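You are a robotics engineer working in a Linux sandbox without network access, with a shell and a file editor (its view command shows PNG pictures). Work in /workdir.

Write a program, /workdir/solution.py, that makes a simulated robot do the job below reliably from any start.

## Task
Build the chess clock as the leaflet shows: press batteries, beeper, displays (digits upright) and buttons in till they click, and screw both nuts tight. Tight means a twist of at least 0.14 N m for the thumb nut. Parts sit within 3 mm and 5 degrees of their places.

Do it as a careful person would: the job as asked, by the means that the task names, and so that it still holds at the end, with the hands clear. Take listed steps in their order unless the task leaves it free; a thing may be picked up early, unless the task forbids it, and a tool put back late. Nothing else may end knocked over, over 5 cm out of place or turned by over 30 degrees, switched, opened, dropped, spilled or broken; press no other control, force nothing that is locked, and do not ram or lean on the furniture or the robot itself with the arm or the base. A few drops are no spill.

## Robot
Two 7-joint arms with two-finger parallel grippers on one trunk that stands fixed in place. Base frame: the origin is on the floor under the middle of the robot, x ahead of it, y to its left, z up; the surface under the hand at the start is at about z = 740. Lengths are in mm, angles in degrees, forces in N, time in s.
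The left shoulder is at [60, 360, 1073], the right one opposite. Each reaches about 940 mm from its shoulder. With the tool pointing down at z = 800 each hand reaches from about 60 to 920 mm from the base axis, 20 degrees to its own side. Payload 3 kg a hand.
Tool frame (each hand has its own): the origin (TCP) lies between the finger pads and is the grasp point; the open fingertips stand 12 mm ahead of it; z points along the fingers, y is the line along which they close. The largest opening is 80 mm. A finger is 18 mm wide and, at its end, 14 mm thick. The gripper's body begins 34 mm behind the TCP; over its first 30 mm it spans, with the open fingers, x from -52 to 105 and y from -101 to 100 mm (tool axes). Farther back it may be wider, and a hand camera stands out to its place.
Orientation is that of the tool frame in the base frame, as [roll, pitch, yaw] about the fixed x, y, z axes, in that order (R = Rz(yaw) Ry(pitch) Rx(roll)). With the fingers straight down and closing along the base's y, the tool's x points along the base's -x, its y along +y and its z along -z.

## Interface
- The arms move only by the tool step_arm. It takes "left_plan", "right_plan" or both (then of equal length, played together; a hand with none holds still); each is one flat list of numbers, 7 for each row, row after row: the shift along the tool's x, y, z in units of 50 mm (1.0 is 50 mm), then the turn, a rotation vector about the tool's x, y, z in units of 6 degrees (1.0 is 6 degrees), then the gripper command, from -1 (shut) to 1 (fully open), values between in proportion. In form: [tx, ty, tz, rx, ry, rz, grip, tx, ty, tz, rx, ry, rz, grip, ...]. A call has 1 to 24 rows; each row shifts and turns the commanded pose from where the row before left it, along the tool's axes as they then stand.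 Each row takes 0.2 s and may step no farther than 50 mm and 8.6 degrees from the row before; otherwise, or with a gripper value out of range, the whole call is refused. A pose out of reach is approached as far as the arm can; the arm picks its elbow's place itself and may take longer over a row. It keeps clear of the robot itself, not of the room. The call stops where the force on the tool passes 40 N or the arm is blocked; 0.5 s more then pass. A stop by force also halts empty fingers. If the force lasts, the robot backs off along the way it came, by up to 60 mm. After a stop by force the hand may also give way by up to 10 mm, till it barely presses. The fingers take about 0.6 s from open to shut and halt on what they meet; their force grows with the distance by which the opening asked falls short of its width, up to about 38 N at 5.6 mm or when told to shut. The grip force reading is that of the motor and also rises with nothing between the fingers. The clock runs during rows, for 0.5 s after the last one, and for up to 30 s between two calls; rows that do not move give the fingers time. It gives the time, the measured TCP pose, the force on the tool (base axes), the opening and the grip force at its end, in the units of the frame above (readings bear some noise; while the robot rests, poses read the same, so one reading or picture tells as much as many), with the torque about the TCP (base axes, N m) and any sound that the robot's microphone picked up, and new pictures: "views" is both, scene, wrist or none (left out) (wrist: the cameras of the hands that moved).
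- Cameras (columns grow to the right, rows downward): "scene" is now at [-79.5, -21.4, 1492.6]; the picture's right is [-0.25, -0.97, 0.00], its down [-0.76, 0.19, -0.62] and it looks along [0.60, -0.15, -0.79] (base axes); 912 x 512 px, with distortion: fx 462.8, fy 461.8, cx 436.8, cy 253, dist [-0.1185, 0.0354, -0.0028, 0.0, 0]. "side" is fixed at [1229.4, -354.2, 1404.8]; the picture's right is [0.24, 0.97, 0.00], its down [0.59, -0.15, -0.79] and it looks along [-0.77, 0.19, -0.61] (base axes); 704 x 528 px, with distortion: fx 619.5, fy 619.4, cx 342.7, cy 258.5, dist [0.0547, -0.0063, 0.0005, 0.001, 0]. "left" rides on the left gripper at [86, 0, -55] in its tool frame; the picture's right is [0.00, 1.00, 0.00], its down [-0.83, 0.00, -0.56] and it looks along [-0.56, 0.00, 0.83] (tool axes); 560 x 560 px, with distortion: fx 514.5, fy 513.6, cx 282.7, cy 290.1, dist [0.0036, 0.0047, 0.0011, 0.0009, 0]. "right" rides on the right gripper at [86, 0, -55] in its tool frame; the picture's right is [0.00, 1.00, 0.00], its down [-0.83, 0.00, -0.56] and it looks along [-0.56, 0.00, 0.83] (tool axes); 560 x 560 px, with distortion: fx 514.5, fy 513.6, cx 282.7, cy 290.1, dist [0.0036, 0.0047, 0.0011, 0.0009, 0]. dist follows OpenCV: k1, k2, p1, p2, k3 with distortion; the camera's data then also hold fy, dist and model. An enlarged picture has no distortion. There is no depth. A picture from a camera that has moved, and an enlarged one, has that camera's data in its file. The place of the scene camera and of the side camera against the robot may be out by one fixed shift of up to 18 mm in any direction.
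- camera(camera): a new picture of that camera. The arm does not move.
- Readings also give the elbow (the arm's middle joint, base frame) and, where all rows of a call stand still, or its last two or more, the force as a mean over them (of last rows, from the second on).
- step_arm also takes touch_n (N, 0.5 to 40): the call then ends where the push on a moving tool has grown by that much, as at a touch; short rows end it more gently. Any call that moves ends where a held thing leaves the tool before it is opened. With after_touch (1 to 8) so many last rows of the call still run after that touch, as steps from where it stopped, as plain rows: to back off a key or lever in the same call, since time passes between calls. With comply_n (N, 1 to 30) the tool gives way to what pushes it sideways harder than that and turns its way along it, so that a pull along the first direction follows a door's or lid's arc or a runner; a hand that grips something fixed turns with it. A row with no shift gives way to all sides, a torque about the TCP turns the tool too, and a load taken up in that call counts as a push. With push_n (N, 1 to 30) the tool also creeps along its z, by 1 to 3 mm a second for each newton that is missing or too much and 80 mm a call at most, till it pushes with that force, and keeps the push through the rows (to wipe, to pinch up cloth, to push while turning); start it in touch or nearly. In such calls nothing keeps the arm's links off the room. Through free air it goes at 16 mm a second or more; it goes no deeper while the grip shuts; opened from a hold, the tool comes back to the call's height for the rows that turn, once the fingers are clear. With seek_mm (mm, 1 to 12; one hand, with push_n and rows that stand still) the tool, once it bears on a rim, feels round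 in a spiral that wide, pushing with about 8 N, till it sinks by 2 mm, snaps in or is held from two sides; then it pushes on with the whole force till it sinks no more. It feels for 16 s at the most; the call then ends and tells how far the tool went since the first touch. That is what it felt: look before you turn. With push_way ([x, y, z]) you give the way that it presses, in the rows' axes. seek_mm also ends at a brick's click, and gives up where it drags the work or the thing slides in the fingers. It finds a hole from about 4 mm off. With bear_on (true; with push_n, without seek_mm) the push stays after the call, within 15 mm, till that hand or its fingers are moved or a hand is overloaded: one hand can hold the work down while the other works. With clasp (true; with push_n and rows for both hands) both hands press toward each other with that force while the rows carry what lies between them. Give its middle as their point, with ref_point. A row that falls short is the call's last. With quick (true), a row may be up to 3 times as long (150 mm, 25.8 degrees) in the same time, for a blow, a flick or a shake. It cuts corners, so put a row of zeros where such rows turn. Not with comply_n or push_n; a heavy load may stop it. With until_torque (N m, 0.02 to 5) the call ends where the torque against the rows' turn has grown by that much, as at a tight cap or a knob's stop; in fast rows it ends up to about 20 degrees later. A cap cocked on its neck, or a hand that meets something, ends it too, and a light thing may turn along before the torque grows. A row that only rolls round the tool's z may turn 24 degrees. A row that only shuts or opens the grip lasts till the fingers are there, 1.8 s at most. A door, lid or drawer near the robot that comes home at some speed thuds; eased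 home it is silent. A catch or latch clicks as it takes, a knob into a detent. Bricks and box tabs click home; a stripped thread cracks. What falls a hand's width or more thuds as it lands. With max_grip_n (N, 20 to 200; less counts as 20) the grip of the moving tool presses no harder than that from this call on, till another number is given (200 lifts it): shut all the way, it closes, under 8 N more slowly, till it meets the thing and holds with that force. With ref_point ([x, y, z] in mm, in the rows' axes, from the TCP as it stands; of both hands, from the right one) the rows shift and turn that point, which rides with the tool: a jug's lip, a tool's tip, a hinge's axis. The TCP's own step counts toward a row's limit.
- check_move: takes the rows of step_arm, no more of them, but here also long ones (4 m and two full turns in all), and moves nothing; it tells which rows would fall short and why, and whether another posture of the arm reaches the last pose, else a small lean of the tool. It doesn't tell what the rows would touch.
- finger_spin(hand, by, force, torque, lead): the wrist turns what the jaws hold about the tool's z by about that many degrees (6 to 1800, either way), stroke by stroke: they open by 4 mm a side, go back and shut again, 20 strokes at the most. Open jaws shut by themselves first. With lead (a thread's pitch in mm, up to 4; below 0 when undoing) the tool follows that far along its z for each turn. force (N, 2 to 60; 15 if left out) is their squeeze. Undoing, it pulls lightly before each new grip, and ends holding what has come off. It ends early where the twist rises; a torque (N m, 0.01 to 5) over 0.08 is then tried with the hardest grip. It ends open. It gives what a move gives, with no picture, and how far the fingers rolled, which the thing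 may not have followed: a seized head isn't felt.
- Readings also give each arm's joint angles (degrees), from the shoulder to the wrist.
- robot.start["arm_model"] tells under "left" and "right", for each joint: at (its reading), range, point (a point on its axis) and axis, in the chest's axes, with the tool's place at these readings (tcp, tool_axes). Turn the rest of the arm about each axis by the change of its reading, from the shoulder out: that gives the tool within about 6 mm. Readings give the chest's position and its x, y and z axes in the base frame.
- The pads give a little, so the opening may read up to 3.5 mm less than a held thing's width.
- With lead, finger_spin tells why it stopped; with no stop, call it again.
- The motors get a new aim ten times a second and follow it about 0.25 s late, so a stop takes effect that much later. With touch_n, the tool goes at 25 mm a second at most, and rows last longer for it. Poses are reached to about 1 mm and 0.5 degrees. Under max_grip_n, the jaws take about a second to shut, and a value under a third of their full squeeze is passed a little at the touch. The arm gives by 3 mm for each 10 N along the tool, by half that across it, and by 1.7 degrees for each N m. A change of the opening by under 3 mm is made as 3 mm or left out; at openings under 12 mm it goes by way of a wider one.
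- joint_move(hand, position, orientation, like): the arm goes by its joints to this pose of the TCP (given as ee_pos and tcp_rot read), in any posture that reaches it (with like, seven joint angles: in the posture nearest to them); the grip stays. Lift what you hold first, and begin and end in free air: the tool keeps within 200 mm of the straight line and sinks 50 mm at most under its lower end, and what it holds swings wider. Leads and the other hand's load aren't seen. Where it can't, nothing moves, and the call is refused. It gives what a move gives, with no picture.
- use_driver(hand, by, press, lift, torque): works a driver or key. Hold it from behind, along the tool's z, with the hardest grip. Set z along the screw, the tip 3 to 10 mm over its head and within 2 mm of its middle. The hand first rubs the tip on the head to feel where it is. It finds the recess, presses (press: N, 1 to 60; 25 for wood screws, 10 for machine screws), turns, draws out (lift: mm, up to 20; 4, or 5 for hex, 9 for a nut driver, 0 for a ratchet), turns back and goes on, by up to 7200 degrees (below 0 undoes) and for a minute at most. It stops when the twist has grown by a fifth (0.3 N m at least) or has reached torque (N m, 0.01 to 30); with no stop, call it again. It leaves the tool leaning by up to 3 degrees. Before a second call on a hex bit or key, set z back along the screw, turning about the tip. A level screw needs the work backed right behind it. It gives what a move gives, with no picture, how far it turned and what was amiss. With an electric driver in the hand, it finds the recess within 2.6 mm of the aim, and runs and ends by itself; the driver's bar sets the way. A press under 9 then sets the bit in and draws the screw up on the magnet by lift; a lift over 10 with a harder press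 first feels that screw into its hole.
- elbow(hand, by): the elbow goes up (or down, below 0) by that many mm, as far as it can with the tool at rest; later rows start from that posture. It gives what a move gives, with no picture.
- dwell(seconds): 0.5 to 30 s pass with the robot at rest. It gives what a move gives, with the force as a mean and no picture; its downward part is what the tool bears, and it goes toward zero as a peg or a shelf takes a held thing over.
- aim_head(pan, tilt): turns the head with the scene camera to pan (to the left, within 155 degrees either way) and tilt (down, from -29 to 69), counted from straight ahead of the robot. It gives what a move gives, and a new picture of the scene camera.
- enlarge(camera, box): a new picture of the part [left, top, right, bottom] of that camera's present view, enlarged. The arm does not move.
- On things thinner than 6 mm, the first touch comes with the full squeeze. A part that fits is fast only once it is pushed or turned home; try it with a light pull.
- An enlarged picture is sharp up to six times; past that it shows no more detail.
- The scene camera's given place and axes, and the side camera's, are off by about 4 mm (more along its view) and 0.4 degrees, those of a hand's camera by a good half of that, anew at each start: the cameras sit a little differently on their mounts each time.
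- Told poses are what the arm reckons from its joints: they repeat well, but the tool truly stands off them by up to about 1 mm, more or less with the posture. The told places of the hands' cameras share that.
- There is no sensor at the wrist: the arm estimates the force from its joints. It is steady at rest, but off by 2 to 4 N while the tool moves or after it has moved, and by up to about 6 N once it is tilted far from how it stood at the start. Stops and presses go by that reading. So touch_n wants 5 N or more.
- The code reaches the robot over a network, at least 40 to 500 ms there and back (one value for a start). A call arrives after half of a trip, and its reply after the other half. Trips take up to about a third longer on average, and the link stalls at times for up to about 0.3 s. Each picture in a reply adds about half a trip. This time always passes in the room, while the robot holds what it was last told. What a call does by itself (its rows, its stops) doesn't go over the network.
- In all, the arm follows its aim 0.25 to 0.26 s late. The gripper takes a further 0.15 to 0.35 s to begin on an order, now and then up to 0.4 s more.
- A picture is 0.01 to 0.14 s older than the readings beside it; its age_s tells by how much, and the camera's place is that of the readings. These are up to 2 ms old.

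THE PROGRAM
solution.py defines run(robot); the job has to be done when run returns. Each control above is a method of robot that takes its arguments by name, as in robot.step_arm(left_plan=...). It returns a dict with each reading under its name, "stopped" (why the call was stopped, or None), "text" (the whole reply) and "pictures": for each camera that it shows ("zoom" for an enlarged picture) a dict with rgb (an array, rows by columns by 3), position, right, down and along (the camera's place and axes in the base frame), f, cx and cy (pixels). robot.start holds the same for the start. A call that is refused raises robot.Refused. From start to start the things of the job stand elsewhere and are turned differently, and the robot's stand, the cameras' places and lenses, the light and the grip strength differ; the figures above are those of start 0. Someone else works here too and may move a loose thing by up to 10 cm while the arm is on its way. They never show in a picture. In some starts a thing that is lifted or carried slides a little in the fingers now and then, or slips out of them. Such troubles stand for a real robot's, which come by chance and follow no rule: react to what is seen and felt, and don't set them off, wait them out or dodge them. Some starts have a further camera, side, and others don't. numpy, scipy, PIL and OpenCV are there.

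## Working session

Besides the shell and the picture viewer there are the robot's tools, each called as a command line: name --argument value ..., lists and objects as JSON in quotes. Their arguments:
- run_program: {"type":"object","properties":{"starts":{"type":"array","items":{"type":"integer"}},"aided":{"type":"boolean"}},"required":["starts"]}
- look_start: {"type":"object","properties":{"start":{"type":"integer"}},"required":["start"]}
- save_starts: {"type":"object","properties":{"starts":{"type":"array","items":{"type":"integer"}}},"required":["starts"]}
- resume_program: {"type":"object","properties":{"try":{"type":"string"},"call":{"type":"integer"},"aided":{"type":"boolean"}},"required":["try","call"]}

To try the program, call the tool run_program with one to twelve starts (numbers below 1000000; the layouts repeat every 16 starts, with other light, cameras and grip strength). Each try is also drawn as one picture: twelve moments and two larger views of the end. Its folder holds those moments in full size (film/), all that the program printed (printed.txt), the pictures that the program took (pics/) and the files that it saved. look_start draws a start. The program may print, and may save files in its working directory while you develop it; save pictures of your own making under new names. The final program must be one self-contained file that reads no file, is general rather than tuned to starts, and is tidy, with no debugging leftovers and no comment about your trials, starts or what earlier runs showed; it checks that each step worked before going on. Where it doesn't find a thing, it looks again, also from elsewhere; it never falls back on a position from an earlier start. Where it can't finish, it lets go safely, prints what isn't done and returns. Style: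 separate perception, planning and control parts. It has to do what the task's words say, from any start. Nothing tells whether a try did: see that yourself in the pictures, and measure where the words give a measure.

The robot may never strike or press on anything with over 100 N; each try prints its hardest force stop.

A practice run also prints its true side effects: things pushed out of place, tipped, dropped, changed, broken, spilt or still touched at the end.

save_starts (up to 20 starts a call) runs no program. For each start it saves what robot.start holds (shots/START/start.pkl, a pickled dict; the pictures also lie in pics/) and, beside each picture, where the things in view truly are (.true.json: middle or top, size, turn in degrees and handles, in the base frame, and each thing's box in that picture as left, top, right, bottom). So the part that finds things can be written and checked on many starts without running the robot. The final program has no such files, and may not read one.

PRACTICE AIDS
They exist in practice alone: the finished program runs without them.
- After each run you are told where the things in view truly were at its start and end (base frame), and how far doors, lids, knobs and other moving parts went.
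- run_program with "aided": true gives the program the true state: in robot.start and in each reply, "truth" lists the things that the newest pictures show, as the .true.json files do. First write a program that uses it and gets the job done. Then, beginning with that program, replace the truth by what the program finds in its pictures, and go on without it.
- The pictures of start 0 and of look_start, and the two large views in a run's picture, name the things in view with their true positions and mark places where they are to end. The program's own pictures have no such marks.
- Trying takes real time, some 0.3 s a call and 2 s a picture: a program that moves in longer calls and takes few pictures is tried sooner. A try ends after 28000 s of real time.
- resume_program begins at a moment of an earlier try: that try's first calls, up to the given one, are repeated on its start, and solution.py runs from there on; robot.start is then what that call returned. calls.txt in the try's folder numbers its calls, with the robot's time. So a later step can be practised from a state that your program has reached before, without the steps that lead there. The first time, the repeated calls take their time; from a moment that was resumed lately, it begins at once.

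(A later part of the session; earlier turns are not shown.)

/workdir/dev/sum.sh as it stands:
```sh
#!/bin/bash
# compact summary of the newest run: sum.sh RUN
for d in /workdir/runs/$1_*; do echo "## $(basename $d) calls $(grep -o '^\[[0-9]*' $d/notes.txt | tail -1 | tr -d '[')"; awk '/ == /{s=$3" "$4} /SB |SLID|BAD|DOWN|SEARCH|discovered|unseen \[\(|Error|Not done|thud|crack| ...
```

run_program --starts '[158,159,160,161,162,163,164,165,166,167,168,169]' --aided true

```text
start 158: the program ran to its end; ended at 1927 s after 858 calls; force stops 0; side effects: none; picture: runs/057_start158/film.png
truly, at the start (base frame, mm): clock case middle [635.0, 66.0, 764.0], turned 11.0 degrees; circuit board middle [777.0, 283.0, 752.0], turned -90.0 degrees; rocker bar middle [622.0, -180.0, 760.0], turned -90.0 degrees; clock cover middle [850.0, -320.0, 754.0], turned -26.0 degrees; white plunger middle [522.0, -186.0, 766.0], turned -169.0 degrees; black plunger middle [523.0, -350.0, 766.0], turned 7.0 degrees; battery middle [497.0, 176.0, 747.0], turned -136.0 degrees; battery middle [609.0, 396.0, 755.0], turned 170.0 degrees; beeper middle [563.0, -51.0, 747.0], turned -42.0 degrees; clock display middle [498.0, 258.0, 747.0], turned -130.0 degrees; clock display middle [600.0, 222.0, 755.0], turned -6.0 degrees; push button middle [783.0, -87.0, 746.0], turned 10.0 degrees; push button middle [513.0, -17.0, 746.0], turned -111.0 degrees; push button middle [517.0, -64.0, 746.0], turned 178.0 degrees; push button middle [537.0, -112.0, 754.0], turned -69.0 degrees; thumb nut middle [775.0, -196.0, 747.0], turned -120.0 degrees
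truly, at the end (base frame, mm): clock case middle [631.0, 59.0, 764.0], turned 8.0 degrees; circuit board middle [634.0, 45.0, 770.0], turned 7.0 degrees; rocker bar middle [627.0, 93.0, 770.0], turned -172.0 degrees; clock cover middle [631.0, 59.0, 780.0], turned 7.0 degrees; white plunger middle [578.0, 87.0, 794.0], turned -147.0 degrees; black plunger middle [677.0, 99.0, 793.0], turned 45.0 degrees; battery middle [594.0, 40.0, 755.0], turned 8.0 degrees; battery middle [673.0, 51.0, 755.0], turned -173.0 degrees; beeper middle [633.0, 45.0, 753.0], turned -94.0 degrees; clock display middle [590.0, 52.0, 773.0], turned 7.0 degrees; clock display middle [674.0, 62.0, 773.0], turned 7.0 degrees; push button middle [623.0, 26.0, 777.0], turned -36.0 degrees; push button middle [597.0, 23.0, 777.0], turned 126.0 degrees; push button middle [649.0, 29.0, 777.0], turned -126.0 degrees; push button middle [674.0, 32.0, 777.0], turned 54.0 degrees; thumb nut middle [563.0, 18.0, 788.0], turned -168.0 degrees
The chess clock is built.

start 159: the program ran to its end; ended at 1762 s after 806 calls; force stops 0; side effects: none; picture: runs/057_start159/film.png
truly, at the start (base frame, mm): clock case middle [671.0, 12.0, 764.0], turned -178.0 degrees; circuit board middle [719.0, 171.0, 759.0], turned -59.0 degrees; rocker bar middle [586.0, -163.0, 760.0], turned -91.0 degrees; clock cover middle [724.0, -242.0, 754.0], turned -90.0 degrees; white plunger middle [458.0, -210.0, 758.0], turned 103.0 degrees; black plunger middle [563.0, -431.0, 758.0], turned -92.0 degrees; battery middle [454.0, 116.0, 747.0], turned -116.0 degrees; battery middle [526.0, 38.0, 747.0], turned -136.0 degrees; beeper middle [559.0, 329.0, 755.0], turned 164.0 degrees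; clock display middle [522.0, 249.0, 755.0], turned -91.0 degrees; clock display middle [581.0, 414.0, 747.0], turned -19.0 degrees; push button middle [462.0, 242.0, 746.0], turned -125.0 degrees; push button middle [553.0, -111.0, 754.0], turned -19.0 degrees; push button middle [736.0, -399.0, 746.0], turned -2.0 degrees; push button middle [450.0, -36.0, 746.0], turned 74.0 degrees; thumb nut middle [662.0, -119.0, 747.0], turned 177.0 degrees
truly, at the end (base frame, mm): clock case middle [670.0, 12.0, 764.0], turned -176.0 degrees; circuit board middle [669.0, 27.0, 770.0], turned -176.0 degrees; rocker bar middle [672.0, -22.0, 770.0], turned -176.0 degrees; clock cover middle [670.0, 12.0, 780.0], turned -176.0 degrees; white plunger middle [722.0, -18.0, 794.0], turned 123.0 degrees; black plunger middle [622.0, -25.0, 793.0], turned -44.0 degrees; battery middle [629.0, 23.0, 755.0], turned 4.0 degrees; battery middle [709.0, 29.0, 755.0], turned 4.0 degrees; beeper middle [669.0, 26.0, 753.0], turned -163.0 degrees; clock display middle [628.0, 12.0, 773.0], turned -176.0 degrees; clock display middle [712.0, 17.0, 773.0], turned -176.0 degrees; push button middle [655.0, 44.0, 777.0], turned 49.0 degrees; push button middle [629.0, 42.0, 777.0], turned -40.0 degrees; push button middle [707.0, 47.0, 777.0], turned -88.0 degrees; push button middle [681.0, 45.0, 777.0], turned 142.0 degrees; thumb nut middle [595.0, 39.0, 788.0], turned 110.0 degrees
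The chess clock is built.

start 160: the program ran to its end; ended at 1916 s after 858 calls; force stops 0; side effects: none; picture: runs/057_start160/film.png
truly, at the start (base frame, mm): clock case middle [690.0, -85.0, 764.0], turned 90.0 degrees; circuit board middle [441.0, 133.0, 755.0], turned 103.0 degrees; rocker bar middle [522.0, -280.0, 760.0], turned -90.0 degrees; clock cover middle [676.0, -288.0, 754.0], turned -74.0 degrees; white plunger middle [454.0, -529.0, 758.0], turned -108.0 degrees; black plunger middle [568.0, -211.0, 758.0], turned 171.0 degrees; battery middle [553.0, -32.0, 747.0], turned 137.0 degrees; battery middle [554.0, -147.0, 747.0], turned -3.0 degrees; beeper middle [495.0, -6.0, 747.0], turned 149.0 degrees; clock display middle [470.0, 250.0, 757.0], turned 166.0 degrees; clock display middle [586.0, 266.0, 758.0], turned 41.0 degrees; push button middle [511.0, -112.0, 746.0], turned -17.0 degrees; push button middle [396.0, -384.0, 746.0], turned -87.0 degrees; push button middle [443.0, -345.0, 754.0], turned -89.0 degrees; push button middle [613.0, -414.0, 746.0], turned 67.0 degrees; thumb nut middle [419.0, -121.0, 747.0], turned 83.0 degrees
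truly, at the end (base frame, mm): clock case middle [693.0, -87.0, 764.0], turned 89.0 degrees; circuit board middle [708.0, -87.0, 770.0], turned 89.0 degrees; rocker bar middle [660.0, -87.0, 770.0], turned -90.0 degrees; clock cover middle [694.0, -86.0, 780.0], turned 89.0 degrees; white plunger middle [660.0, -135.0, 794.0], turned -49.0 degrees; black plunger middle [661.0, -35.0, 793.0], turned -175.0 degrees; battery middle [707.0, -127.0, 755.0], turned 89.0 degrees; battery middle [708.0, -47.0, 755.0], turned 90.0 degrees; beeper middle [707.0, -87.0, 753.0], turned 147.0 degrees; clock display middle [695.0, -129.0, 773.0], turned 89.0 degrees; clock display middle [697.0, -45.0, 773.0], turned 89.0 degrees; push button middle [725.0, -126.0, 777.0], turned 0.0 degrees; push button middle [727.0, -48.0, 777.0], turned 33.0 degrees; push button middle [726.0, -74.0, 777.0], turned -44.0 degrees; push button middle [726.0, -100.0, 777.0], turned 74.0 degrees; thumb nut middle [726.0, -14.0, 788.0], turned 38.0 degrees
The chess clock is built.

start 161: the program ran to its end; ended at 1719 s after 821 calls; force stops 0; side effects: none; picture: runs/057_start161/film.png
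truly, at the start (base frame, mm): clock case middle [532.0, -36.0, 764.0], turned -176.0 degrees; circuit board middle [637.0, 248.0, 764.0], turned -95.0 degrees; rocker bar middle [522.0, -230.0, 760.0], turned -90.0 degrees; clock cover middle [725.0, -368.0, 754.0], turned -12.0 degrees; white plunger middle [598.0, -189.0, 758.0], turned -110.0 degrees; black plunger middle [429.0, -455.0, 758.0], turned -79.0 degrees; battery middle [601.0, 67.0, 747.0], turned 17.0 degrees; battery middle [406.0, -5.0, 747.0], turned 121.0 degrees; beeper middle [574.0, 184.0, 755.0], turned -108.0 degrees; clock display middle [531.0, 265.0, 760.0], turned -55.0 degrees; clock display middle [667.0, -79.0, 747.0], turned -112.0 degrees; push button middle [532.0, -459.0, 746.0], turned -120.0 degrees; push button middle [526.0, 63.0, 746.0], turned -156.0 degrees; push button middle [485.0, -457.0, 746.0], turned 55.0 degrees; push button middle [408.0, -505.0, 746.0], turned 171.0 degrees; thumb nut middle [604.0, -484.0, 747.0], turned -163.0 degrees
truly, at the end (base frame, mm): clock case middle [533.0, -39.0, 764.0], turned -176.0 degrees; circuit board middle [533.0, -26.0, 770.0], turned -176.0 degrees; rocker bar middle [536.0, -73.0, 770.0], turned -176.0 degrees; clock cover middle [534.0, -39.0, 780.0], turned -177.0 degrees; white plunger middle [587.0, -71.0, 793.0], turned -91.0 degrees; black plunger middle [487.0, -76.0, 793.0], turned -30.0 degrees; battery middle [493.0, -28.0, 755.0], turned 3.0 degrees; battery middle [573.0, -23.0, 755.0], turned 4.0 degrees; beeper middle [533.0, -25.0, 753.0], turned 91.0 degrees; clock display middle [576.0, -35.0, 773.0], turned -176.0 degrees; clock display middle [492.0, -41.0, 773.0], turned -176.0 degrees; push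 button middle [571.0, -6.0, 777.0], turned -89.0 degrees; push button middle [493.0, -10.0, 777.0], turned -143.0 degrees; push button middle [545.0, -7.0, 777.0], turned -40.0 degrees; push button middle [519.0, -9.0, 777.0], turned -133.0 degrees; thumb nut middle [604.0, -3.0, 788.0], turned -167.0 degrees
The chess clock is built.

start 162: the program ran to its end; ended at 2180 s after 988 calls; force stops 0; side effects: none; picture: runs/057_start162/film.png
truly, at the start (base frame, mm): clock case middle [790.0, -53.0, 764.0], turned -90.0 degrees; circuit board middle [846.0, 225.0, 753.0], turned -174.0 degrees; rocker bar middle [672.0, -280.0, 760.0], turned -90.0 degrees; clock cover middle [838.0, -382.0, 754.0], turned 37.0 degrees; white plunger middle [604.0, -532.0, 758.0], turned -100.0 degrees; black plunger middle [836.0, -245.0, 758.0], turned -58.0 degrees; battery middle [677.0, 29.0, 747.0], turned -177.0 degrees; battery middle [562.0, 32.0, 747.0], turned 160.0 degrees; beeper middle [697.0, -18.0, 747.0], turned -23.0 degrees; clock display middle [583.0, -85.0, 747.0], turned 78.0 degrees; clock display middle [694.0, -152.0, 747.0], turned 40.0 degrees; push button middle [532.0, -428.0, 746.0], turned 120.0 degrees; push button middle [616.0, -161.0, 746.0], turned -18.0 degrees; push button middle [627.0, -238.0, 754.0], turned -147.0 degrees; push button middle [754.0, -220.0, 746.0], turned 133.0 degrees; thumb nut middle [645.0, -36.0, 747.0], turned 122.0 degrees
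truly, at the end (base frame, mm): clock case middle [564.0, -40.0, 764.0], turned -91.0 degrees; circuit board middle [550.0, -40.0, 770.0], turned -91.0 degrees; rocker bar middle [598.0, -41.0, 770.0], turned -91.0 degrees; clock cover middle [564.0, -41.0, 780.0], turned -91.0 degrees; white plunger middle [600.0, 8.0, 794.0], turned -41.0 degrees; black plunger middle [597.0, -92.0, 793.0], turned -29.0 degrees; battery middle [549.0, -80.0, 755.0], turned -91.0 degrees; battery middle [550.0, 0.0, 755.0], turned 89.0 degrees; beeper middle [550.0, -40.0, 753.0], turned -10.0 degrees; clock display middle [563.0, 1.0, 773.0], turned -91.0 degrees; clock display middle [561.0, -83.0, 773.0], turned -91.0 degrees; push button middle [531.0, -79.0, 777.0], turned -65.0 degrees; push button middle [533.0, -1.0, 777.0], turned -19.0 degrees; push button middle [532.0, -53.0, 777.0], turned -45.0 degrees; push button middle [532.0, -27.0, 777.0], turned -135.0 degrees; thumb nut middle [533.0, 33.0, 788.0], turned -91.0 degrees
The chess clock is built.

start 163: the program ran to its end; ended at 1740 s after 858 calls; force stops 0; side effects: none; picture: runs/057_start163/film.png
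truly, at the start (base frame, mm): clock case middle [746.0, -32.0, 764.0], turned -89.0 degrees; circuit board middle [648.0, 426.0, 756.0], turned -82.0 degrees; rocker bar middle [622.0, -180.0, 760.0], turned -90.0 degrees; clock cover middle [752.0, -234.0, 754.0], turned 108.0 degrees; white plunger middle [476.0, -236.0, 758.0], turned 15.0 degrees; black plunger middle [648.0, -370.0, 766.0], turned -95.0 degrees; battery middle [563.0, 125.0, 747.0], turned -77.0 degrees; battery middle [667.0, 108.0, 747.0], turned -19.0 degrees; beeper middle [506.0, -59.0, 747.0], turned -112.0 degrees; clock display middle [509.0, 386.0, 755.0], turned -18.0 degrees; clock display middle [729.0, 222.0, 752.0], turned 147.0 degrees; push button middle [728.0, 112.0, 746.0], turned 170.0 degrees; push button middle [588.0, 20.0, 746.0], turned -117.0 degrees; push button middle [484.0, 74.0, 746.0], turned 125.0 degrees; push button middle [835.0, -86.0, 746.0], turned -35.0 degrees; thumb nut middle [586.0, -22.0, 747.0], turned 154.0 degrees
truly, at the end (base frame, mm): clock case middle [623.0, -15.0, 764.0], turned 180.0 degrees; circuit board middle [624.0, -1.0, 770.0], turned 180.0 degrees; rocker bar middle [623.0, -48.0, 770.0], turned 180.0 degrees; clock cover middle [623.0, -15.0, 780.0], turned 180.0 degrees; white plunger middle [673.0, -49.0, 794.0], turned 29.0 degrees; black plunger middle [573.0, -48.0, 793.0], turned -50.0 degrees; battery middle [663.0, -1.0, 755.0], turned 0.0 degrees; battery middle [583.0, -1.0, 755.0], turned -1.0 degrees; beeper middle [623.0, -1.0, 753.0], turned -142.0 degrees; clock display middle [582.0, -12.0, 773.0], turned 180.0 degrees; clock display middle [666.0, -13.0, 773.0], turned 180.0 degrees; push button middle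 [611.0, 17.0, 777.0], turned 44.0 degrees; push button middle [637.0, 17.0, 777.0], turned 169.0 degrees; push button middle [663.0, 17.0, 777.0], turned -90.0 degrees; push button middle [585.0, 18.0, 777.0], turned -139.0 degrees; thumb nut middle [550.0, 17.0, 788.0], turned -27.0 degrees
The chess clock is built.

start 164: the program ran to its end; ended at 2375 s after 1143 calls; force stops 0; side effects: none; picture: runs/057_start164/film.png
truly, at the start (base frame, mm): clock case middle [610.0, -30.0, 764.0], turned -90.0 degrees; circuit board middle [599.0, 169.0, 763.0], turned -168.0 degrees; rocker bar middle [572.0, -230.0, 760.0], turned -90.0 degrees; clock cover middle [790.0, -337.0, 754.0], turned -30.0 degrees; white plunger middle [481.0, -50.0, 758.0], turned 117.0 degrees; black plunger middle [426.0, -258.0, 758.0], turned -174.0 degrees; battery middle [499.0, 58.0, 747.0], turned -48.0 degrees; battery middle [760.0, 169.0, 747.0], turned 135.0 degrees; beeper middle [516.0, -90.0, 747.0], turned 152.0 degrees; clock display middle [433.0, 202.0, 747.0], turned 110.0 degrees; clock display middle [698.0, 4.0, 747.0], turned 77.0 degrees; push button middle [760.0, -60.0, 746.0], turned -87.0 degrees; push button middle [541.0, -288.0, 754.0], turned -166.0 degrees; push button middle [548.0, -136.0, 746.0], turned -2.0 degrees; push button middle [690.0, -477.0, 746.0], turned -175.0 degrees; thumb nut middle [449.0, -437.0, 747.0], turned 173.0 degrees
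truly, at the end (base frame, mm): clock case middle [600.0, -28.0, 764.0], turned -90.0 degrees; circuit board middle [586.0, -28.0, 770.0], turned -90.0 degrees; rocker bar middle [635.0, -27.0, 770.0], turned -90.0 degrees; clock cover middle [600.0, -27.0, 780.0], turned -90.0 degrees; white plunger middle [634.0, 23.0, 793.0], turned 94.0 degrees; black plunger middle [634.0, -77.0, 794.0], turned -161.0 degrees; battery middle [587.0, -68.0, 755.0], turned -90.0 degrees; battery middle [586.0, 12.0, 755.0], turned 90.0 degrees; beeper middle [586.0, -28.0, 753.0], turned 107.0 degrees; clock display middle [599.0, -70.0, 773.0], turned -90.0 degrees; clock display middle [598.0, 14.0, 773.0], turned -90.0 degrees; push button middle [569.0, -41.0, 777.0], turned -17.0 degrees; push button middle [568.0, -15.0, 777.0], turned -135.0 degrees; push button middle [569.0, -67.0, 777.0], turned 147.0 degrees; push button middle [568.0, 11.0, 777.0], turned -2.0 degrees; thumb nut middle [569.0, -101.0, 788.0], turned -169.0 degrees
The chess clock is built.

start 165: the program ran to its end; ended at 1958 s after 943 calls; force stops 0; side effects: none; picture: runs/057_start165/film.png
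truly, at the start (base frame, mm): clock case middle [587.0, -93.0, 764.0], turned -87.0 degrees; circuit board middle [750.0, 259.0, 759.0], turned 14.0 degrees; rocker bar middle [572.0, -280.0, 760.0], turned -90.0 degrees; clock cover middle [726.0, -316.0, 754.0], turned -77.0 degrees; white plunger middle [601.0, -447.0, 766.0], turned -140.0 degrees; black plunger middle [651.0, -442.0, 758.0], turned 37.0 degrees; battery middle [465.0, 281.0, 747.0], turned 39.0 degrees; battery middle [554.0, 40.0, 747.0], turned 11.0 degrees; beeper middle [501.0, -156.0, 747.0], turned 67.0 degrees; clock display middle [510.0, 114.0, 751.0], turned -50.0 degrees; clock display middle [608.0, 121.0, 755.0], turned -19.0 degrees; push button middle [630.0, -330.0, 746.0], turned -166.0 degrees; push button middle [713.0, -52.0, 746.0], turned 108.0 degrees; push button middle [690.0, -147.0, 746.0], turned 5.0 degrees; push button middle [560.0, -534.0, 746.0], turned 48.0 degrees; thumb nut middle [444.0, -299.0, 747.0], turned 174.0 degrees
truly, at the end (base frame, mm): clock case middle [584.0, -100.0, 764.0], turned -87.0 degrees; circuit board middle [570.0, -101.0, 770.0], turned -87.0 degrees; rocker bar middle [618.0, -98.0, 770.0], turned -87.0 degrees; clock cover middle [585.0, -100.0, 780.0], turned -87.0 degrees; white plunger middle [616.0, -48.0, 794.0], turned -91.0 degrees; black plunger middle [622.0, -148.0, 793.0], turned 25.0 degrees; battery middle [568.0, -61.0, 755.0], turned 93.0 degrees; battery middle [573.0, -141.0, 755.0], turned 93.0 degrees; beeper middle [570.0, -101.0, 753.0], turned -51.0 degrees; clock display middle [585.0, -142.0, 773.0], turned -87.0 degrees; clock display middle [580.0, -59.0, 773.0], turned -86.0 degrees; push button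 middle [553.0, -115.0, 777.0], turned -43.0 degrees; push button middle [555.0, -141.0, 777.0], turned -167.0 degrees; push button middle [550.0, -63.0, 777.0], turned -1.0 degrees; push button middle [552.0, -89.0, 777.0], turned -131.0 degrees; thumb nut middle [556.0, -174.0, 788.0], turned -101.0 degrees
The chess clock is built.

start 166: the program ran to its end; ended at 1889 s after 824 calls; force stops 0; side effects: none; picture: runs/057_start166/film.png
truly, at the start (base frame, mm): clock case middle [518.0, -144.0, 764.0], turned -76.0 degrees; circuit board middle [703.0, -156.0, 747.0], turned 83.0 degrees; rocker bar middle [539.0, -336.0, 760.0], turned -90.0 degrees; clock cover middle [649.0, -347.0, 754.0], turned -89.0 degrees; white plunger middle [478.0, -450.0, 766.0], turned -143.0 degrees; black plunger middle [500.0, -619.0, 758.0], turned 124.0 degrees; battery middle [665.0, -16.0, 747.0], turned 89.0 degrees; battery middle [402.0, -111.0, 747.0], turned -24.0 degrees; beeper middle [475.0, 115.0, 755.0], turned -39.0 degrees; clock display middle [407.0, -36.0, 747.0], turned 72.0 degrees; clock display middle [650.0, 179.0, 755.0], turned 35.0 degrees; push button middle [740.0, -338.0, 746.0], turned 143.0 degrees; push button middle [625.0, -167.0, 746.0], turned 57.0 degrees; push button middle [415.0, -189.0, 746.0], turned 172.0 degrees; push button middle [639.0, -492.0, 746.0], turned 179.0 degrees; thumb nut middle [501.0, -350.0, 755.0], turned 68.0 degrees
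truly, at the end (base frame, mm): clock case middle [514.0, -149.0, 764.0], turned -78.0 degrees; circuit board middle [499.0, -153.0, 770.0], turned -78.0 degrees; rocker bar middle [547.0, -142.0, 770.0], turned -78.0 degrees; clock cover middle [514.0, -150.0, 780.0], turned -78.0 degrees; white plunger middle [538.0, -94.0, 794.0], turned -86.0 degrees; black plunger middle [558.0, -192.0, 793.0], turned 166.0 degrees; battery middle [492.0, -113.0, 755.0], turned 102.0 degrees; battery middle [508.0, -192.0, 755.0], turned -78.0 degrees; beeper middle [500.0, -152.0, 753.0], turned 1.0 degrees; clock display middle [503.0, -109.0, 773.0], turned -78.0 degrees; clock display middle [520.0, -191.0, 773.0], turned -78.0 degrees; push button middle [490.0, -194.0, 777.0], turned 49.0 degrees; push button middle [474.0, -118.0, 777.0], turned 17.0 degrees; push button middle [479.0, -144.0, 777.0], turned -123.0 degrees; push button middle [485.0, -169.0, 777.0], turned -28.0 degrees; thumb nut middle [467.0, -85.0, 788.0], turned 67.0 degrees
The chess clock is built.

start 167: the program ran to its end; ended at 1874 s after 980 calls; force stops 0; side effects: none; picture: runs/057_start167/film.png
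truly, at the start (base frame, mm): clock case middle [725.0, 7.0, 764.0], turned -90.0 degrees; circuit board middle [738.0, 198.0, 763.0], turned -67.0 degrees; rocker bar middle [672.0, -180.0, 760.0], turned -90.0 degrees; clock cover middle [877.0, -284.0, 754.0], turned -22.0 degrees; white plunger middle [813.0, -111.0, 758.0], turned 172.0 degrees; black plunger middle [857.0, -135.0, 758.0], turned 147.0 degrees; battery middle [586.0, 404.0, 747.0], turned -18.0 degrees; battery middle [594.0, 242.0, 755.0], turned 49.0 degrees; beeper middle [630.0, -11.0, 747.0], turned -134.0 degrees; clock display middle [839.0, 238.0, 747.0], turned -75.0 degrees; clock display middle [534.0, 194.0, 747.0], turned -105.0 degrees; push button middle [825.0, -49.0, 746.0], turned 12.0 degrees; push button middle [616.0, -61.0, 746.0], turned -1.0 degrees; push button middle [574.0, 5.0, 746.0], turned -136.0 degrees; push button middle [622.0, 31.0, 746.0], turned 13.0 degrees; thumb nut middle [628.0, -312.0, 755.0], turned -54.0 degrees
truly, at the end (base frame, mm): clock case middle [617.0, 22.0, 764.0], turned -1.0 degrees; circuit board middle [617.0, 8.0, 770.0], turned -1.0 degrees; rocker bar middle [617.0, 56.0, 770.0], turned 0.0 degrees; clock cover middle [617.0, 22.0, 780.0], turned -1.0 degrees; white plunger middle [568.0, 57.0, 794.0], turned -128.0 degrees; black plunger middle [668.0, 55.0, 793.0], turned 161.0 degrees; battery middle [577.0, 8.0, 755.0], turned -1.0 degrees; battery middle [657.0, 8.0, 755.0], turned 180.0 degrees; beeper middle [617.0, 8.0, 753.0], turned -86.0 degrees; clock display middle [659.0, 19.0, 773.0], turned -1.0 degrees; clock display middle [575.0, 21.0, 773.0], turned -1.0 degrees; push button middle [656.0, -11.0, 777.0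], turned 36.0 degrees; push button middle [630.0, -10.0, 777.0], turned -137.0 degrees; push button middle [578.0, -9.0, 777.0], turned 59.0 degrees; push button middle [604.0, -10.0, 777.0], turned 112.0 degrees; thumb nut middle [690.0, -11.0, 788.0], turned 162.0 degrees
The chess clock is built.

start 168: the program ran to its end; ended at 2077 s after 977 calls; force stops 0; side effects: none; picture: runs/057_start168/film.png
truly, at the start (base frame, mm): clock case middle [801.0, 42.0, 764.0], turned -89.0 degrees; circuit board middle [609.0, 403.0, 757.0], turned 166.0 degrees; rocker bar middle [682.0, -83.0, 760.0], turned -91.0 degrees; clock cover middle [817.0, -204.0, 754.0], turned -110.0 degrees; white plunger middle [628.0, -160.0, 766.0], turned 104.0 degrees; black plunger middle [658.0, 151.0, 758.0], turned -2.0 degrees; battery middle [869.0, 219.0, 747.0], turned -107.0 degrees; battery middle [524.0, 189.0, 747.0], turned 102.0 degrees; beeper middle [712.0, 117.0, 747.0], turned -83.0 degrees; clock display middle [577.0, 43.0, 747.0], turned 19.0 degrees; clock display middle [588.0, 237.0, 754.0], turned -131.0 degrees; push button middle [650.0, -18.0, 754.0], turned -142.0 degrees; push button middle [677.0, 44.0, 746.0], turned -42.0 degrees; push button middle [683.0, -356.0, 746.0], turned -103.0 degrees; push button middle [653.0, -267.0, 754.0], turned 164.0 degrees; thumb nut middle [623.0, -317.0, 747.0], turned 123.0 degrees
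truly, at the end (base frame, mm): clock case middle [579.0, 86.0, 764.0], turned -88.0 degrees; circuit board middle [564.0, 86.0, 770.0], turned -88.0 degrees; rocker bar middle [613.0, 87.0, 770.0], turned -88.0 degrees; clock cover middle [578.0, 87.0, 780.0], turned -88.0 degrees; white plunger middle [611.0, 138.0, 793.0], turned 137.0 degrees; black plunger middle [615.0, 38.0, 794.0], turned -31.0 degrees; battery middle [566.0, 45.0, 755.0], turned 92.0 degrees; battery middle [563.0, 125.0, 755.0], turned -88.0 degrees; beeper middle [565.0, 85.0, 753.0], turned -111.0 degrees; clock display middle [578.0, 44.0, 773.0], turned -88.0 degrees; clock display middle [575.0, 128.0, 773.0], turned -88.0 degrees; push button middle [546.0, 98.0, 777.0], turned 35.0 degrees; push button middle [547.0, 72.0, 777.0], turned 136.0 degrees; push button middle [545.0, 124.0, 777.0], turned 3.0 degrees; push button middle [548.0, 46.0, 777.0], turned -70.0 degrees; thumb nut middle [549.0, 12.0, 788.0], turned 142.0 degrees
The chess clock is built.

start 169: the program ran to its end; ended at 1784 s after 922 calls; force stops 0; side effects: none; picture: runs/057_start169/film.png
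truly, at the start (base frame, mm): clock case middle [646.0, -56.0, 764.0], turned 89.0 degrees; circuit board middle [749.0, 128.0, 759.0], turned -23.0 degrees; rocker bar middle [642.0, -261.0, 760.0], turned -90.0 degrees; clock cover middle [750.0, -310.0, 754.0], turned -90.0 degrees; white plunger middle [569.0, -382.0, 766.0], turned -79.0 degrees; black plunger middle [615.0, -516.0, 758.0], turned 81.0 degrees; battery middle [496.0, 169.0, 747.0], turned 101.0 degrees; battery middle [755.0, -137.0, 747.0], turned 99.0 degrees; beeper middle [501.0, -44.0, 747.0], turned -109.0 degrees; clock display middle [519.0, 284.0, 747.0], turned -88.0 degrees; clock display middle [589.0, 141.0, 755.0], turned -18.0 degrees; push button middle [899.0, -318.0, 746.0], turned -73.0 degrees; push button middle [668.0, -510.0, 746.0], turned 61.0 degrees; push button middle [842.0, -156.0, 746.0], turned -16.0 degrees; push button middle [711.0, -184.0, 746.0], turned 79.0 degrees; thumb nut middle [516.0, -452.0, 750.0], turned 103.0 degrees
truly, at the end (base frame, mm): clock case middle [647.0, -56.0, 764.0], turned 88.0 degrees; circuit board middle [662.0, -57.0, 770.0], turned 89.0 degrees; rocker bar middle [613.0, -55.0, 770.0], turned -91.0 degrees; clock cover middle [648.0, -57.0, 780.0], turned 89.0 degrees; white plunger middle [613.0, -106.0, 793.0], turned -50.0 degrees; black plunger middle [616.0, -6.0, 794.0], turned 143.0 degrees; battery middle [660.0, -96.0, 755.0], turned 89.0 degrees; battery middle [662.0, -16.0, 755.0], turned 88.0 degrees; beeper middle [661.0, -56.0, 753.0], turned -107.0 degrees; clock display middle [651.0, -15.0, 773.0], turned 89.0 degrees; clock display middle [649.0, -99.0, 773.0], turned 89.0 degrees; push button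 middle [681.0, -19.0, 777.0], turned 138.0 degrees; push button middle [679.0, -97.0, 777.0], turned 8.0 degrees; push button middle [680.0, -45.0, 777.0], turned -24.0 degrees; push button middle [680.0, -71.0, 777.0], turned -132.0 degrees; thumb nut middle [681.0, 16.0, 788.0], turned 29.0 degrees
The chess clock is built.
```

```bash
cd /workdir; dev/sum.sh 057 170 | grep -v "DOWN"; grep -h meeting runs/057*/notes.txt | awk '{print $5}' | sort | uniq -c | sort -rn | head -5
```

```text
## 057_start158 calls 856
  cover : [544]  held cover [1.1, 0.3, 4.7, -0.1, 0.2, 0.1] sup0.80 SLID
  right nut: [684]  SB the left arm was stopped: stopped in row 4 (left hand): the held thing left the tool; the commanded pose is now the measured one
## 057_start159 calls 804
## 057_start160 calls 856
## 057_start161 calls 819
## 057_start162 calls 986
  : [98]  SB the left arm was stopped: stopped in row 3 (left hand): the held thing left the tool; the commanded pose is now the measured one
  : [124]  SB the left arm was stopped: stopped in row 2 (left hand): the held thing left the tool; the commanded pose is now the measured one
## 057_start163 calls 856
## 057_start164 calls 1141
  : [17]  survey unseen [('black plunger', 1)]
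  : [39]  survey unseen [('black plunger', 1)]
  board : [161]  discovered black plunger [550.7, 25.1, 748.9] 74
  board : [225]  SB the board does not go in
  left display: [249]  SB the black plunger is not where it was
  left display: [267]  survey unseen [('black plunger', 1)]
  button 2: [395]  discovered black plunger [403.1, -256.6, 758.5] 180
  cover : [684]  SB the right arm was stopped: stopped in row 9 (right hand): the held thing left the tool; the commanded pose is now the measured one
  white plunger: [924]  SB there is no room for the fingers round the white plunger
  white plunger: [940]  survey unseen [('black plunger', 1)]
  white plunger: [952]  SB there is no room for the fingers round the white plunger
  white plunger: [968]  survey unseen [('black plunger', 1)]
  black plunger: [1028]  SEARCH black plunger
  black plunger: [1035]  discovered black plunger [403.2, -43.1, 748.9] 74
  black plunger: [1046]  SB the black plunger is not where it was
  black plunger: [1062]  survey unseen [('black plunger', 1)]
  black plunger: [1062]  SEARCH black plunger
  black plunger: [1080]  discovered black plunger [846.9, 602.2, 752.7] 61
  black plunger: [1087]  SB the black plunger is not where it was
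  black plunger: [1103]  survey unseen [('black plunger', 1)]
  black plunger: [1103]  SEARCH black plunger
  black plunger: [1106]  discovered black plunger [424.4, -259.0, 758.5] 0
  black plunger: [1125]  held black plunger [0.3, 0.1, 2.3, 0.1, -0.1, 0.0] sup0.77 SLID
## 057_start165 calls 941
  right battery: [124]  SB the right battery does not go in
  beeper : [156]  SB the right arm was stopped: stopped in row 11 (right hand): the held thing left the tool; the commanded pose is now the measured one
  board : [255]  held board [0.0, 0.1, 2.3, -0.4, 4.1, 0.3] sup0.67 SLID
  right display: [328]  held display [0.2, -0.0, 2.8, -0.0, -0.5, 0.1] sup0.77 SLID
  button 3: [490]  SB the left arm was stopped: stopped in row 7 (left hand): the held thing left the tool; the commanded pose is now the measured one
  right nut: [774]  SB the right arm was stopped: stopped in row 13 (right hand): the held thing left the tool; the commanded pose is now the measured one
## 057_start166 calls 822
  beeper : [136]  held beeper [-0.5, -0.0, 2.6, -0.0, -0.3, -0.0] sup0.85 SLID
## 057_start167 calls 978
  beeper : [243]  held beeper [1.1, -0.0, -2.0, 0.0, -0.4, 0.0] sup0.71 SLID
  button 1: [396]  held button [2.0, 0.1, -2.5, -0.0, 0.3, -0.0] sup0.89 SLID
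  button 4: [551]  SB there is no room for the fingers round the button
  button 4: [580]    ! joint_move thud stopped (right hand): the held thing left the tool; the commanded pose is now the measured one
  button 4: [580]  SB the right arm was stopped: stopped (right hand): the held thing left the tool; the commanded pose is now the measured one
  rocker bar: [666]  held rocker bar [3.6, 0.0, -3.1, 0.1, 0.4, 0.1] sup0.83 SLID
  rocker bar: [666]  SB the rocker bar cannot be put in as it is held
  rocker bar: [696]  held rocker bar [3.3, 0.0, 0.2, 0.0, -0.9, 0.1] sup0.80 SLID
  right nut: [834]  held nut [-0.6, 0.1, -1.6, 0.0, -5.9, 0.0] sup0.80 SLID
  right nut: [834]  SB the right nut cannot be put in as it is held
## 057_start168 calls 975
  : [77]  SB there is no room for the fingers round the button
## 057_start169 calls 920
  right display: [251]  held display [-1.8, 0.2, 1.5, 0.0, -4.3, -0.0] sup0.84 SLID
  button 3: [413]  held button [1.8, 0.3, 0.8, 0.0, -5.8, 0.0] sup0.82 SLID
  button 4: [457]  SB there is no room for the fingers round the button
     48 825.0]
      4 870.0]
      1 984.7]
      1 848.7]
```

```bash
cd /workdir && ls && wc -l src/* && cat dev/mk.sh && sed -n 1,200p src/36_world.py
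```

```text
d0000_m.pkl
d0763_m.pkl
d0923_m.pkl
dev
o0000_m_battery.jpg
o0763_m_white_plunger.jpg
o0923_m_black_plunger.jpg
pics
runs
shots
solution.py
src
start0
tmp
    18 src/00_head.py
   112 src/10_geometry.py
   188 src/20_shape.py
   193 src/25_parts.py
    61 src/26_kinds.py
    35 src/27_slots.py
    92 src/28_palette.py
   252 src/30_view.py
   177 src/32_search.py
    39 src/34_calibrate.py
   310 src/36_world.py
    98 src/50_kin.py
   112 src/52_grasps.py
   370 src/54_planner.py
   235 src/60_control.py
   168 src/62_inspector.py
   136 src/64_handler.py
   123 src/66_fitter.py
   136 src/70_job.py
  2855 total
#!/bin/bash
# usage: mk.sh extra.py  -> solution.py = src + extra
cd /workdir; cat src/*.py "$@" > solution.py
class Thing:
    """Something on the table; doubt is how far (mm) its pose may be out."""

    def __init__(self, kind, pose, doubt=2.0):
        self.kind, self.pose, self.doubt = kind, pose, doubt

    @property
    def centre(self):
        return self.pose(self.kind.middle)

    @property
    def outline(self):
        return self.pose(self.kind.shape.corners)

    @property
    def screen(self):
        return self.kind.shape, self.pose

    def distance(self, points):
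        return self.kind.shape.distance(self.pose.inverse()(np.atleast_2d(points)))

    def heights(self, points):
        """How far over the table its top is at each point's place; zero beside it."""
        inverse, down = self.pose.inverse(), -self.pose.R[2:]
        drops = [self.kind.shape.entries(inverse([x, y, TABLE_Z + 100]), down).min() for x, y, _ in points]
        return np.maximum(100 - np.array(drops), 0)


class World:
    """What is known of the table: its outline, the things on it and how far the clock is built."""

    LEAST_SCORE = 0.5

    def __init__(self, hands):
        self.hands = hands
        self.outline = None
        self.things = []
        self.clock = Thing(CASE, None)      # its kind grows with each part that goes in
        self.seated = {}                    # slot: the part's pose in the case's frame
        self.mishaps = []                   # the picks that have failed

    def of_kind(self, *kinds):
        return [thing for thing in self.things if thing.kind in kinds]

    def others(self, *skipped):
        return [thing for thing in self.things if thing not in skipped]

    def unseen(self, kind):
        """How many things of a kind are neither known on the table, nor held, nor in the clock."""
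        held = {hand.load.thing for hand in self.hands if hand.load}
        return kind.count - sum(known.kind is kind for known in [*self.things, *held, *self.seated])

    def mishaps_at(self, thing):
        return [pick for pick in self.mishaps
                if pick.thing.kind is thing.kind and np.linalg.norm(pick.thing.centre - thing.centre) < 10]

    def parts_within(self, pose, margin):
        """The loose parts that reach into the case's outline at that pose, widened by the margin."""
        def intrudes(thing):
            points = pose.inverse()(thing.pose(thing.kind.shape.probes))
            return (np.abs(points[:, :2]) < CASE.shape.bounds[1][:2] + margin).all(1).any()

        return list(filter(intrudes, self.of_kind(*PARTS)))

    def assembly(self, slots, shape):
        """The shape with the parts of these slots added, in the case's frame."""
        for slot in slots:
            shape.include(slot.kind.shape, self.seated[slot])
        return shape

    def seat(self, slot, pose):
        """Takes a part into the clock's shape, or with no pose out of it again."""
        self.seated[slot] = pose
        if pose is None:
            del self.seated[slot]
        self.clock.kind = Kind("clock", self.assembly(self.seated, case_shape())) if self.seated else CASE

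    def floors(self, view, pixel, skipped=None):
        """The heights of the table, trays and large parts on which a thing at this pixel may lie."""
        levels = np.arange(0.0, 60.0, 4.0)
        points = np.array([view.at_height(pixel, TABLE_Z + height + 10) for height in levels])
        trays, parts = np.zeros((2, len(levels)))
        for thing in self.others(skipped):
            if thing.kind in TRAYS:
                trays = np.maximum(trays, np.minimum(thing.heights(points), TRAY_HEIGHT))
            elif thing.kind.large and thing.kind is not LEAFLET:
                parts = np.maximum(parts, thing.heights(points))
        raised = parts[(parts > 0) & (np.abs(parts - levels) < 4)]
        return TABLE_Z + np.unique(np.r_[trays[:4], raised].round())

    def plausible(self, view, kind, sighting):
        """Whether there is a sighting, and not one of a small part inside or behind a large one."""
        if sighting is None or kind.large:
            return sighting is not None
        screens = [thing.screen for thing in self.things if thing.kind.large]
        return view.screened(screens).hidden(sighting.pose(kind.shape.points)).mean() < 0.85

    def find_table(self, view):
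        colours = ColourMap(view, 3.0)
        blue = (colours.shares[..., COLOURS.index("table")] > 0.5).astype(np.uint8)
        _, labels, stats, _ = cv2.connectedComponentsWithStats(
            cv2.morphologyEx(blue, cv2.MORPH_OPEN, np.ones((3, 3), np.uint8)))
        points = view.at_height(colours.pixels[labels == 1 + stats[1:, 4].argmax()], TABLE_Z)
        self.outline = cv2.convexHull(points[:, :2].astype(np.float32))[:, 0]

    def table_map(self, view, pitch, known=()):
        """A colour map of the table alone, without the view's screens and the known things."""
        colours = ColourMap(view, pitch)
        points = view.at_height(colours.pixels, TABLE_Z + 5)
        for a, b in zip(self.outline, np.roll(self.outline, -1, axis=0)):
            colours.open &= (points[..., :2] - a) @ [a[1] - b[1], b[0] - a[0]] >= 0
        for shape, pose in view.screens:
            colours.strike(shape, pose, margin=5)
        for thing in known:
            strike_thing(colours, thing)
        return colours

    def find_leaflet(self, view):
        """The leaflet, in a list; as its colour says little, a fit is made at every turn."""
        poses = rest_poses(LEAFLET, LEAFLET.rests[0])
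        sightings = [settled(view, LEAFLET, pose)
                     for pixel, _ in self.table_map(view, 3.0).blobs(LEAFLET.shape.colour, 12000)
                     for _, pose in stencil_matches(view, LEAFLET, pixel, TABLE_Z, 220, poses)]
        return [Thing(LEAFLET, found.pose, 8.0) for found in best_of(sightings, 1, self.LEAST_SCORE)]

    def sightings(self, colours, kind, colour):
        """The best sightings of a kind at each patch of that colour, but for the parts that are in the clock."""
        view, least_area = colours.view, 0.06 * kind.span ** 2 / (1 + 2 * (kind is ROCKER))
        built_in = [table_behind(view, self.clock.pose(pose(kind.middle)))
                    for slot, pose in self.seated.items() if slot.kind is kind]
        for pixel, size in colours.blobs(colour, least_area):
            reach = max(0.3 * kind.span, min(size / 2, kind.span) - 0.2 * kind.span)
            for floor in self.floors(view, pixel):
                found = best_near(view, kind, pixel, floor, reach)
                if self.plausible(view, kind, found) and all(np.linalg.norm(found.spot - at) > 8 for at in built_in):
                    yield found

    def find(self, colours, kind):
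        """Adds the unseen things of a kind that show in what the colour map leaves open."""
        for colour in kind.colours:
            sightings = self.sightings(colours, kind, colour) if self.unseen(kind) > 0 else ()
            for found in best_of(sightings, self.unseen(kind), self.LEAST_SCORE - 0.1 * kind.large):
                thing = self.clock if kind is self.clock.kind else Thing(kind, found.pose)
                thing.pose, thing.doubt = found.pose, 2.0
                self.things.append(thing)
                strike_thing(colours, thing)

    def survey(self, wide, close):
        """Finds everything anew in a wide and a close picture of the whole table."""
        self.find_table(wide)
        self.things = self.find_leaflet(wide) or self.of_kind(LEAFLET)
        colours = self.table_map(close, 1.3, self.things)
        for kind in [*TRAYS, self.clock.kind]:
            self.find(colours, kind)
        if self.clock.pose and self.unseen(self.clock.kind) > 0:
            self.things.append(self.clock)  # hidden for now, as under a part that fell on it
        for kind in PARTS:
            self.find(colours, kind)

    def discover(self, view):
        """Adds the things that have been unseen so far and show in this view."""
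        kinds = [kind for kind in (self.clock.kind, *PARTS) if self.unseen(kind) > 0]
        colours = self.table_map(view, 1.3, self.things) if kinds else None
        for kind in kinds:
            self.find(colours, kind)

    def sight(self, view, thing, reach):
        """The thing's best sighting near where it is believed to be, if that is good enough."""
        pixel = view.project(thing.centre)
        rivals = [settled(view, thing.kind, thing.pose)]
        if reach:
            rivals += [best_near(view, thing.kind, pixel, floor, reach) for floor in self.floors(view, pixel, thing)]
        rivals = [rival for rival in rivals if self.plausible(view, thing.kind, rival)]
        return next(iter(best_of(rivals, 1, self.LEAST_SCORE - 0.1)), None)

    def measured(self, views, thing):
        """A thing's pose from several views; if they hardly bear it out, each is searched for a better one."""
        kind, shape = thing.kind, thing.kind.shape
        poses = [triangulated(views, kind, thing.pose)]
        if edge_support(views, shape, poses[0]) > 0.55:
            return poses[0]
        screened = [view.screened([other.screen for other in self.others(thing) if other.kind.large]) for view in views]
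        sightings = filter(None, (self.sight(view, thing, 6) for view in [*views, *screened]))
        poses += [triangulated(screened, kind, sighting.pose) for sighting in sightings]
        return max(poses, key=lambda pose: edge_support([*views, *screened], shape, pose))

    def tracked(self, views):
        """The clock's pose, which may have been pushed or turned a little since it was last seen."""
        kind, pose, spread = self.clock.kind, self.clock.pose, [2, 2, 0.4, 0.05, 0.05, 2]
        rough = fit(views, kind.shape, pose, resting_spread(kind, kind.sway), stages_for(kind))
        pose = best_refined(views, kind.shape, [grounded(CASE, pose), grounded(CASE, rough)], spread)
        if edge_support(views, kind.shape, pose) < 0.45:
            found = best_near(views[0], kind, views[0].project(self.clock.centre), TABLE_Z, 50)
            if found:
                return best_refined(views, kind.shape, [pose, grounded(CASE, found.pose)], spread)
        return pose

    def sits(self, views, slot):
        """Whether the part that counts as seated is in its place, or in its guides just over it."""
        shape, place = slot.kind.shape, self.clock.pose @ self.seated[slot]
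```

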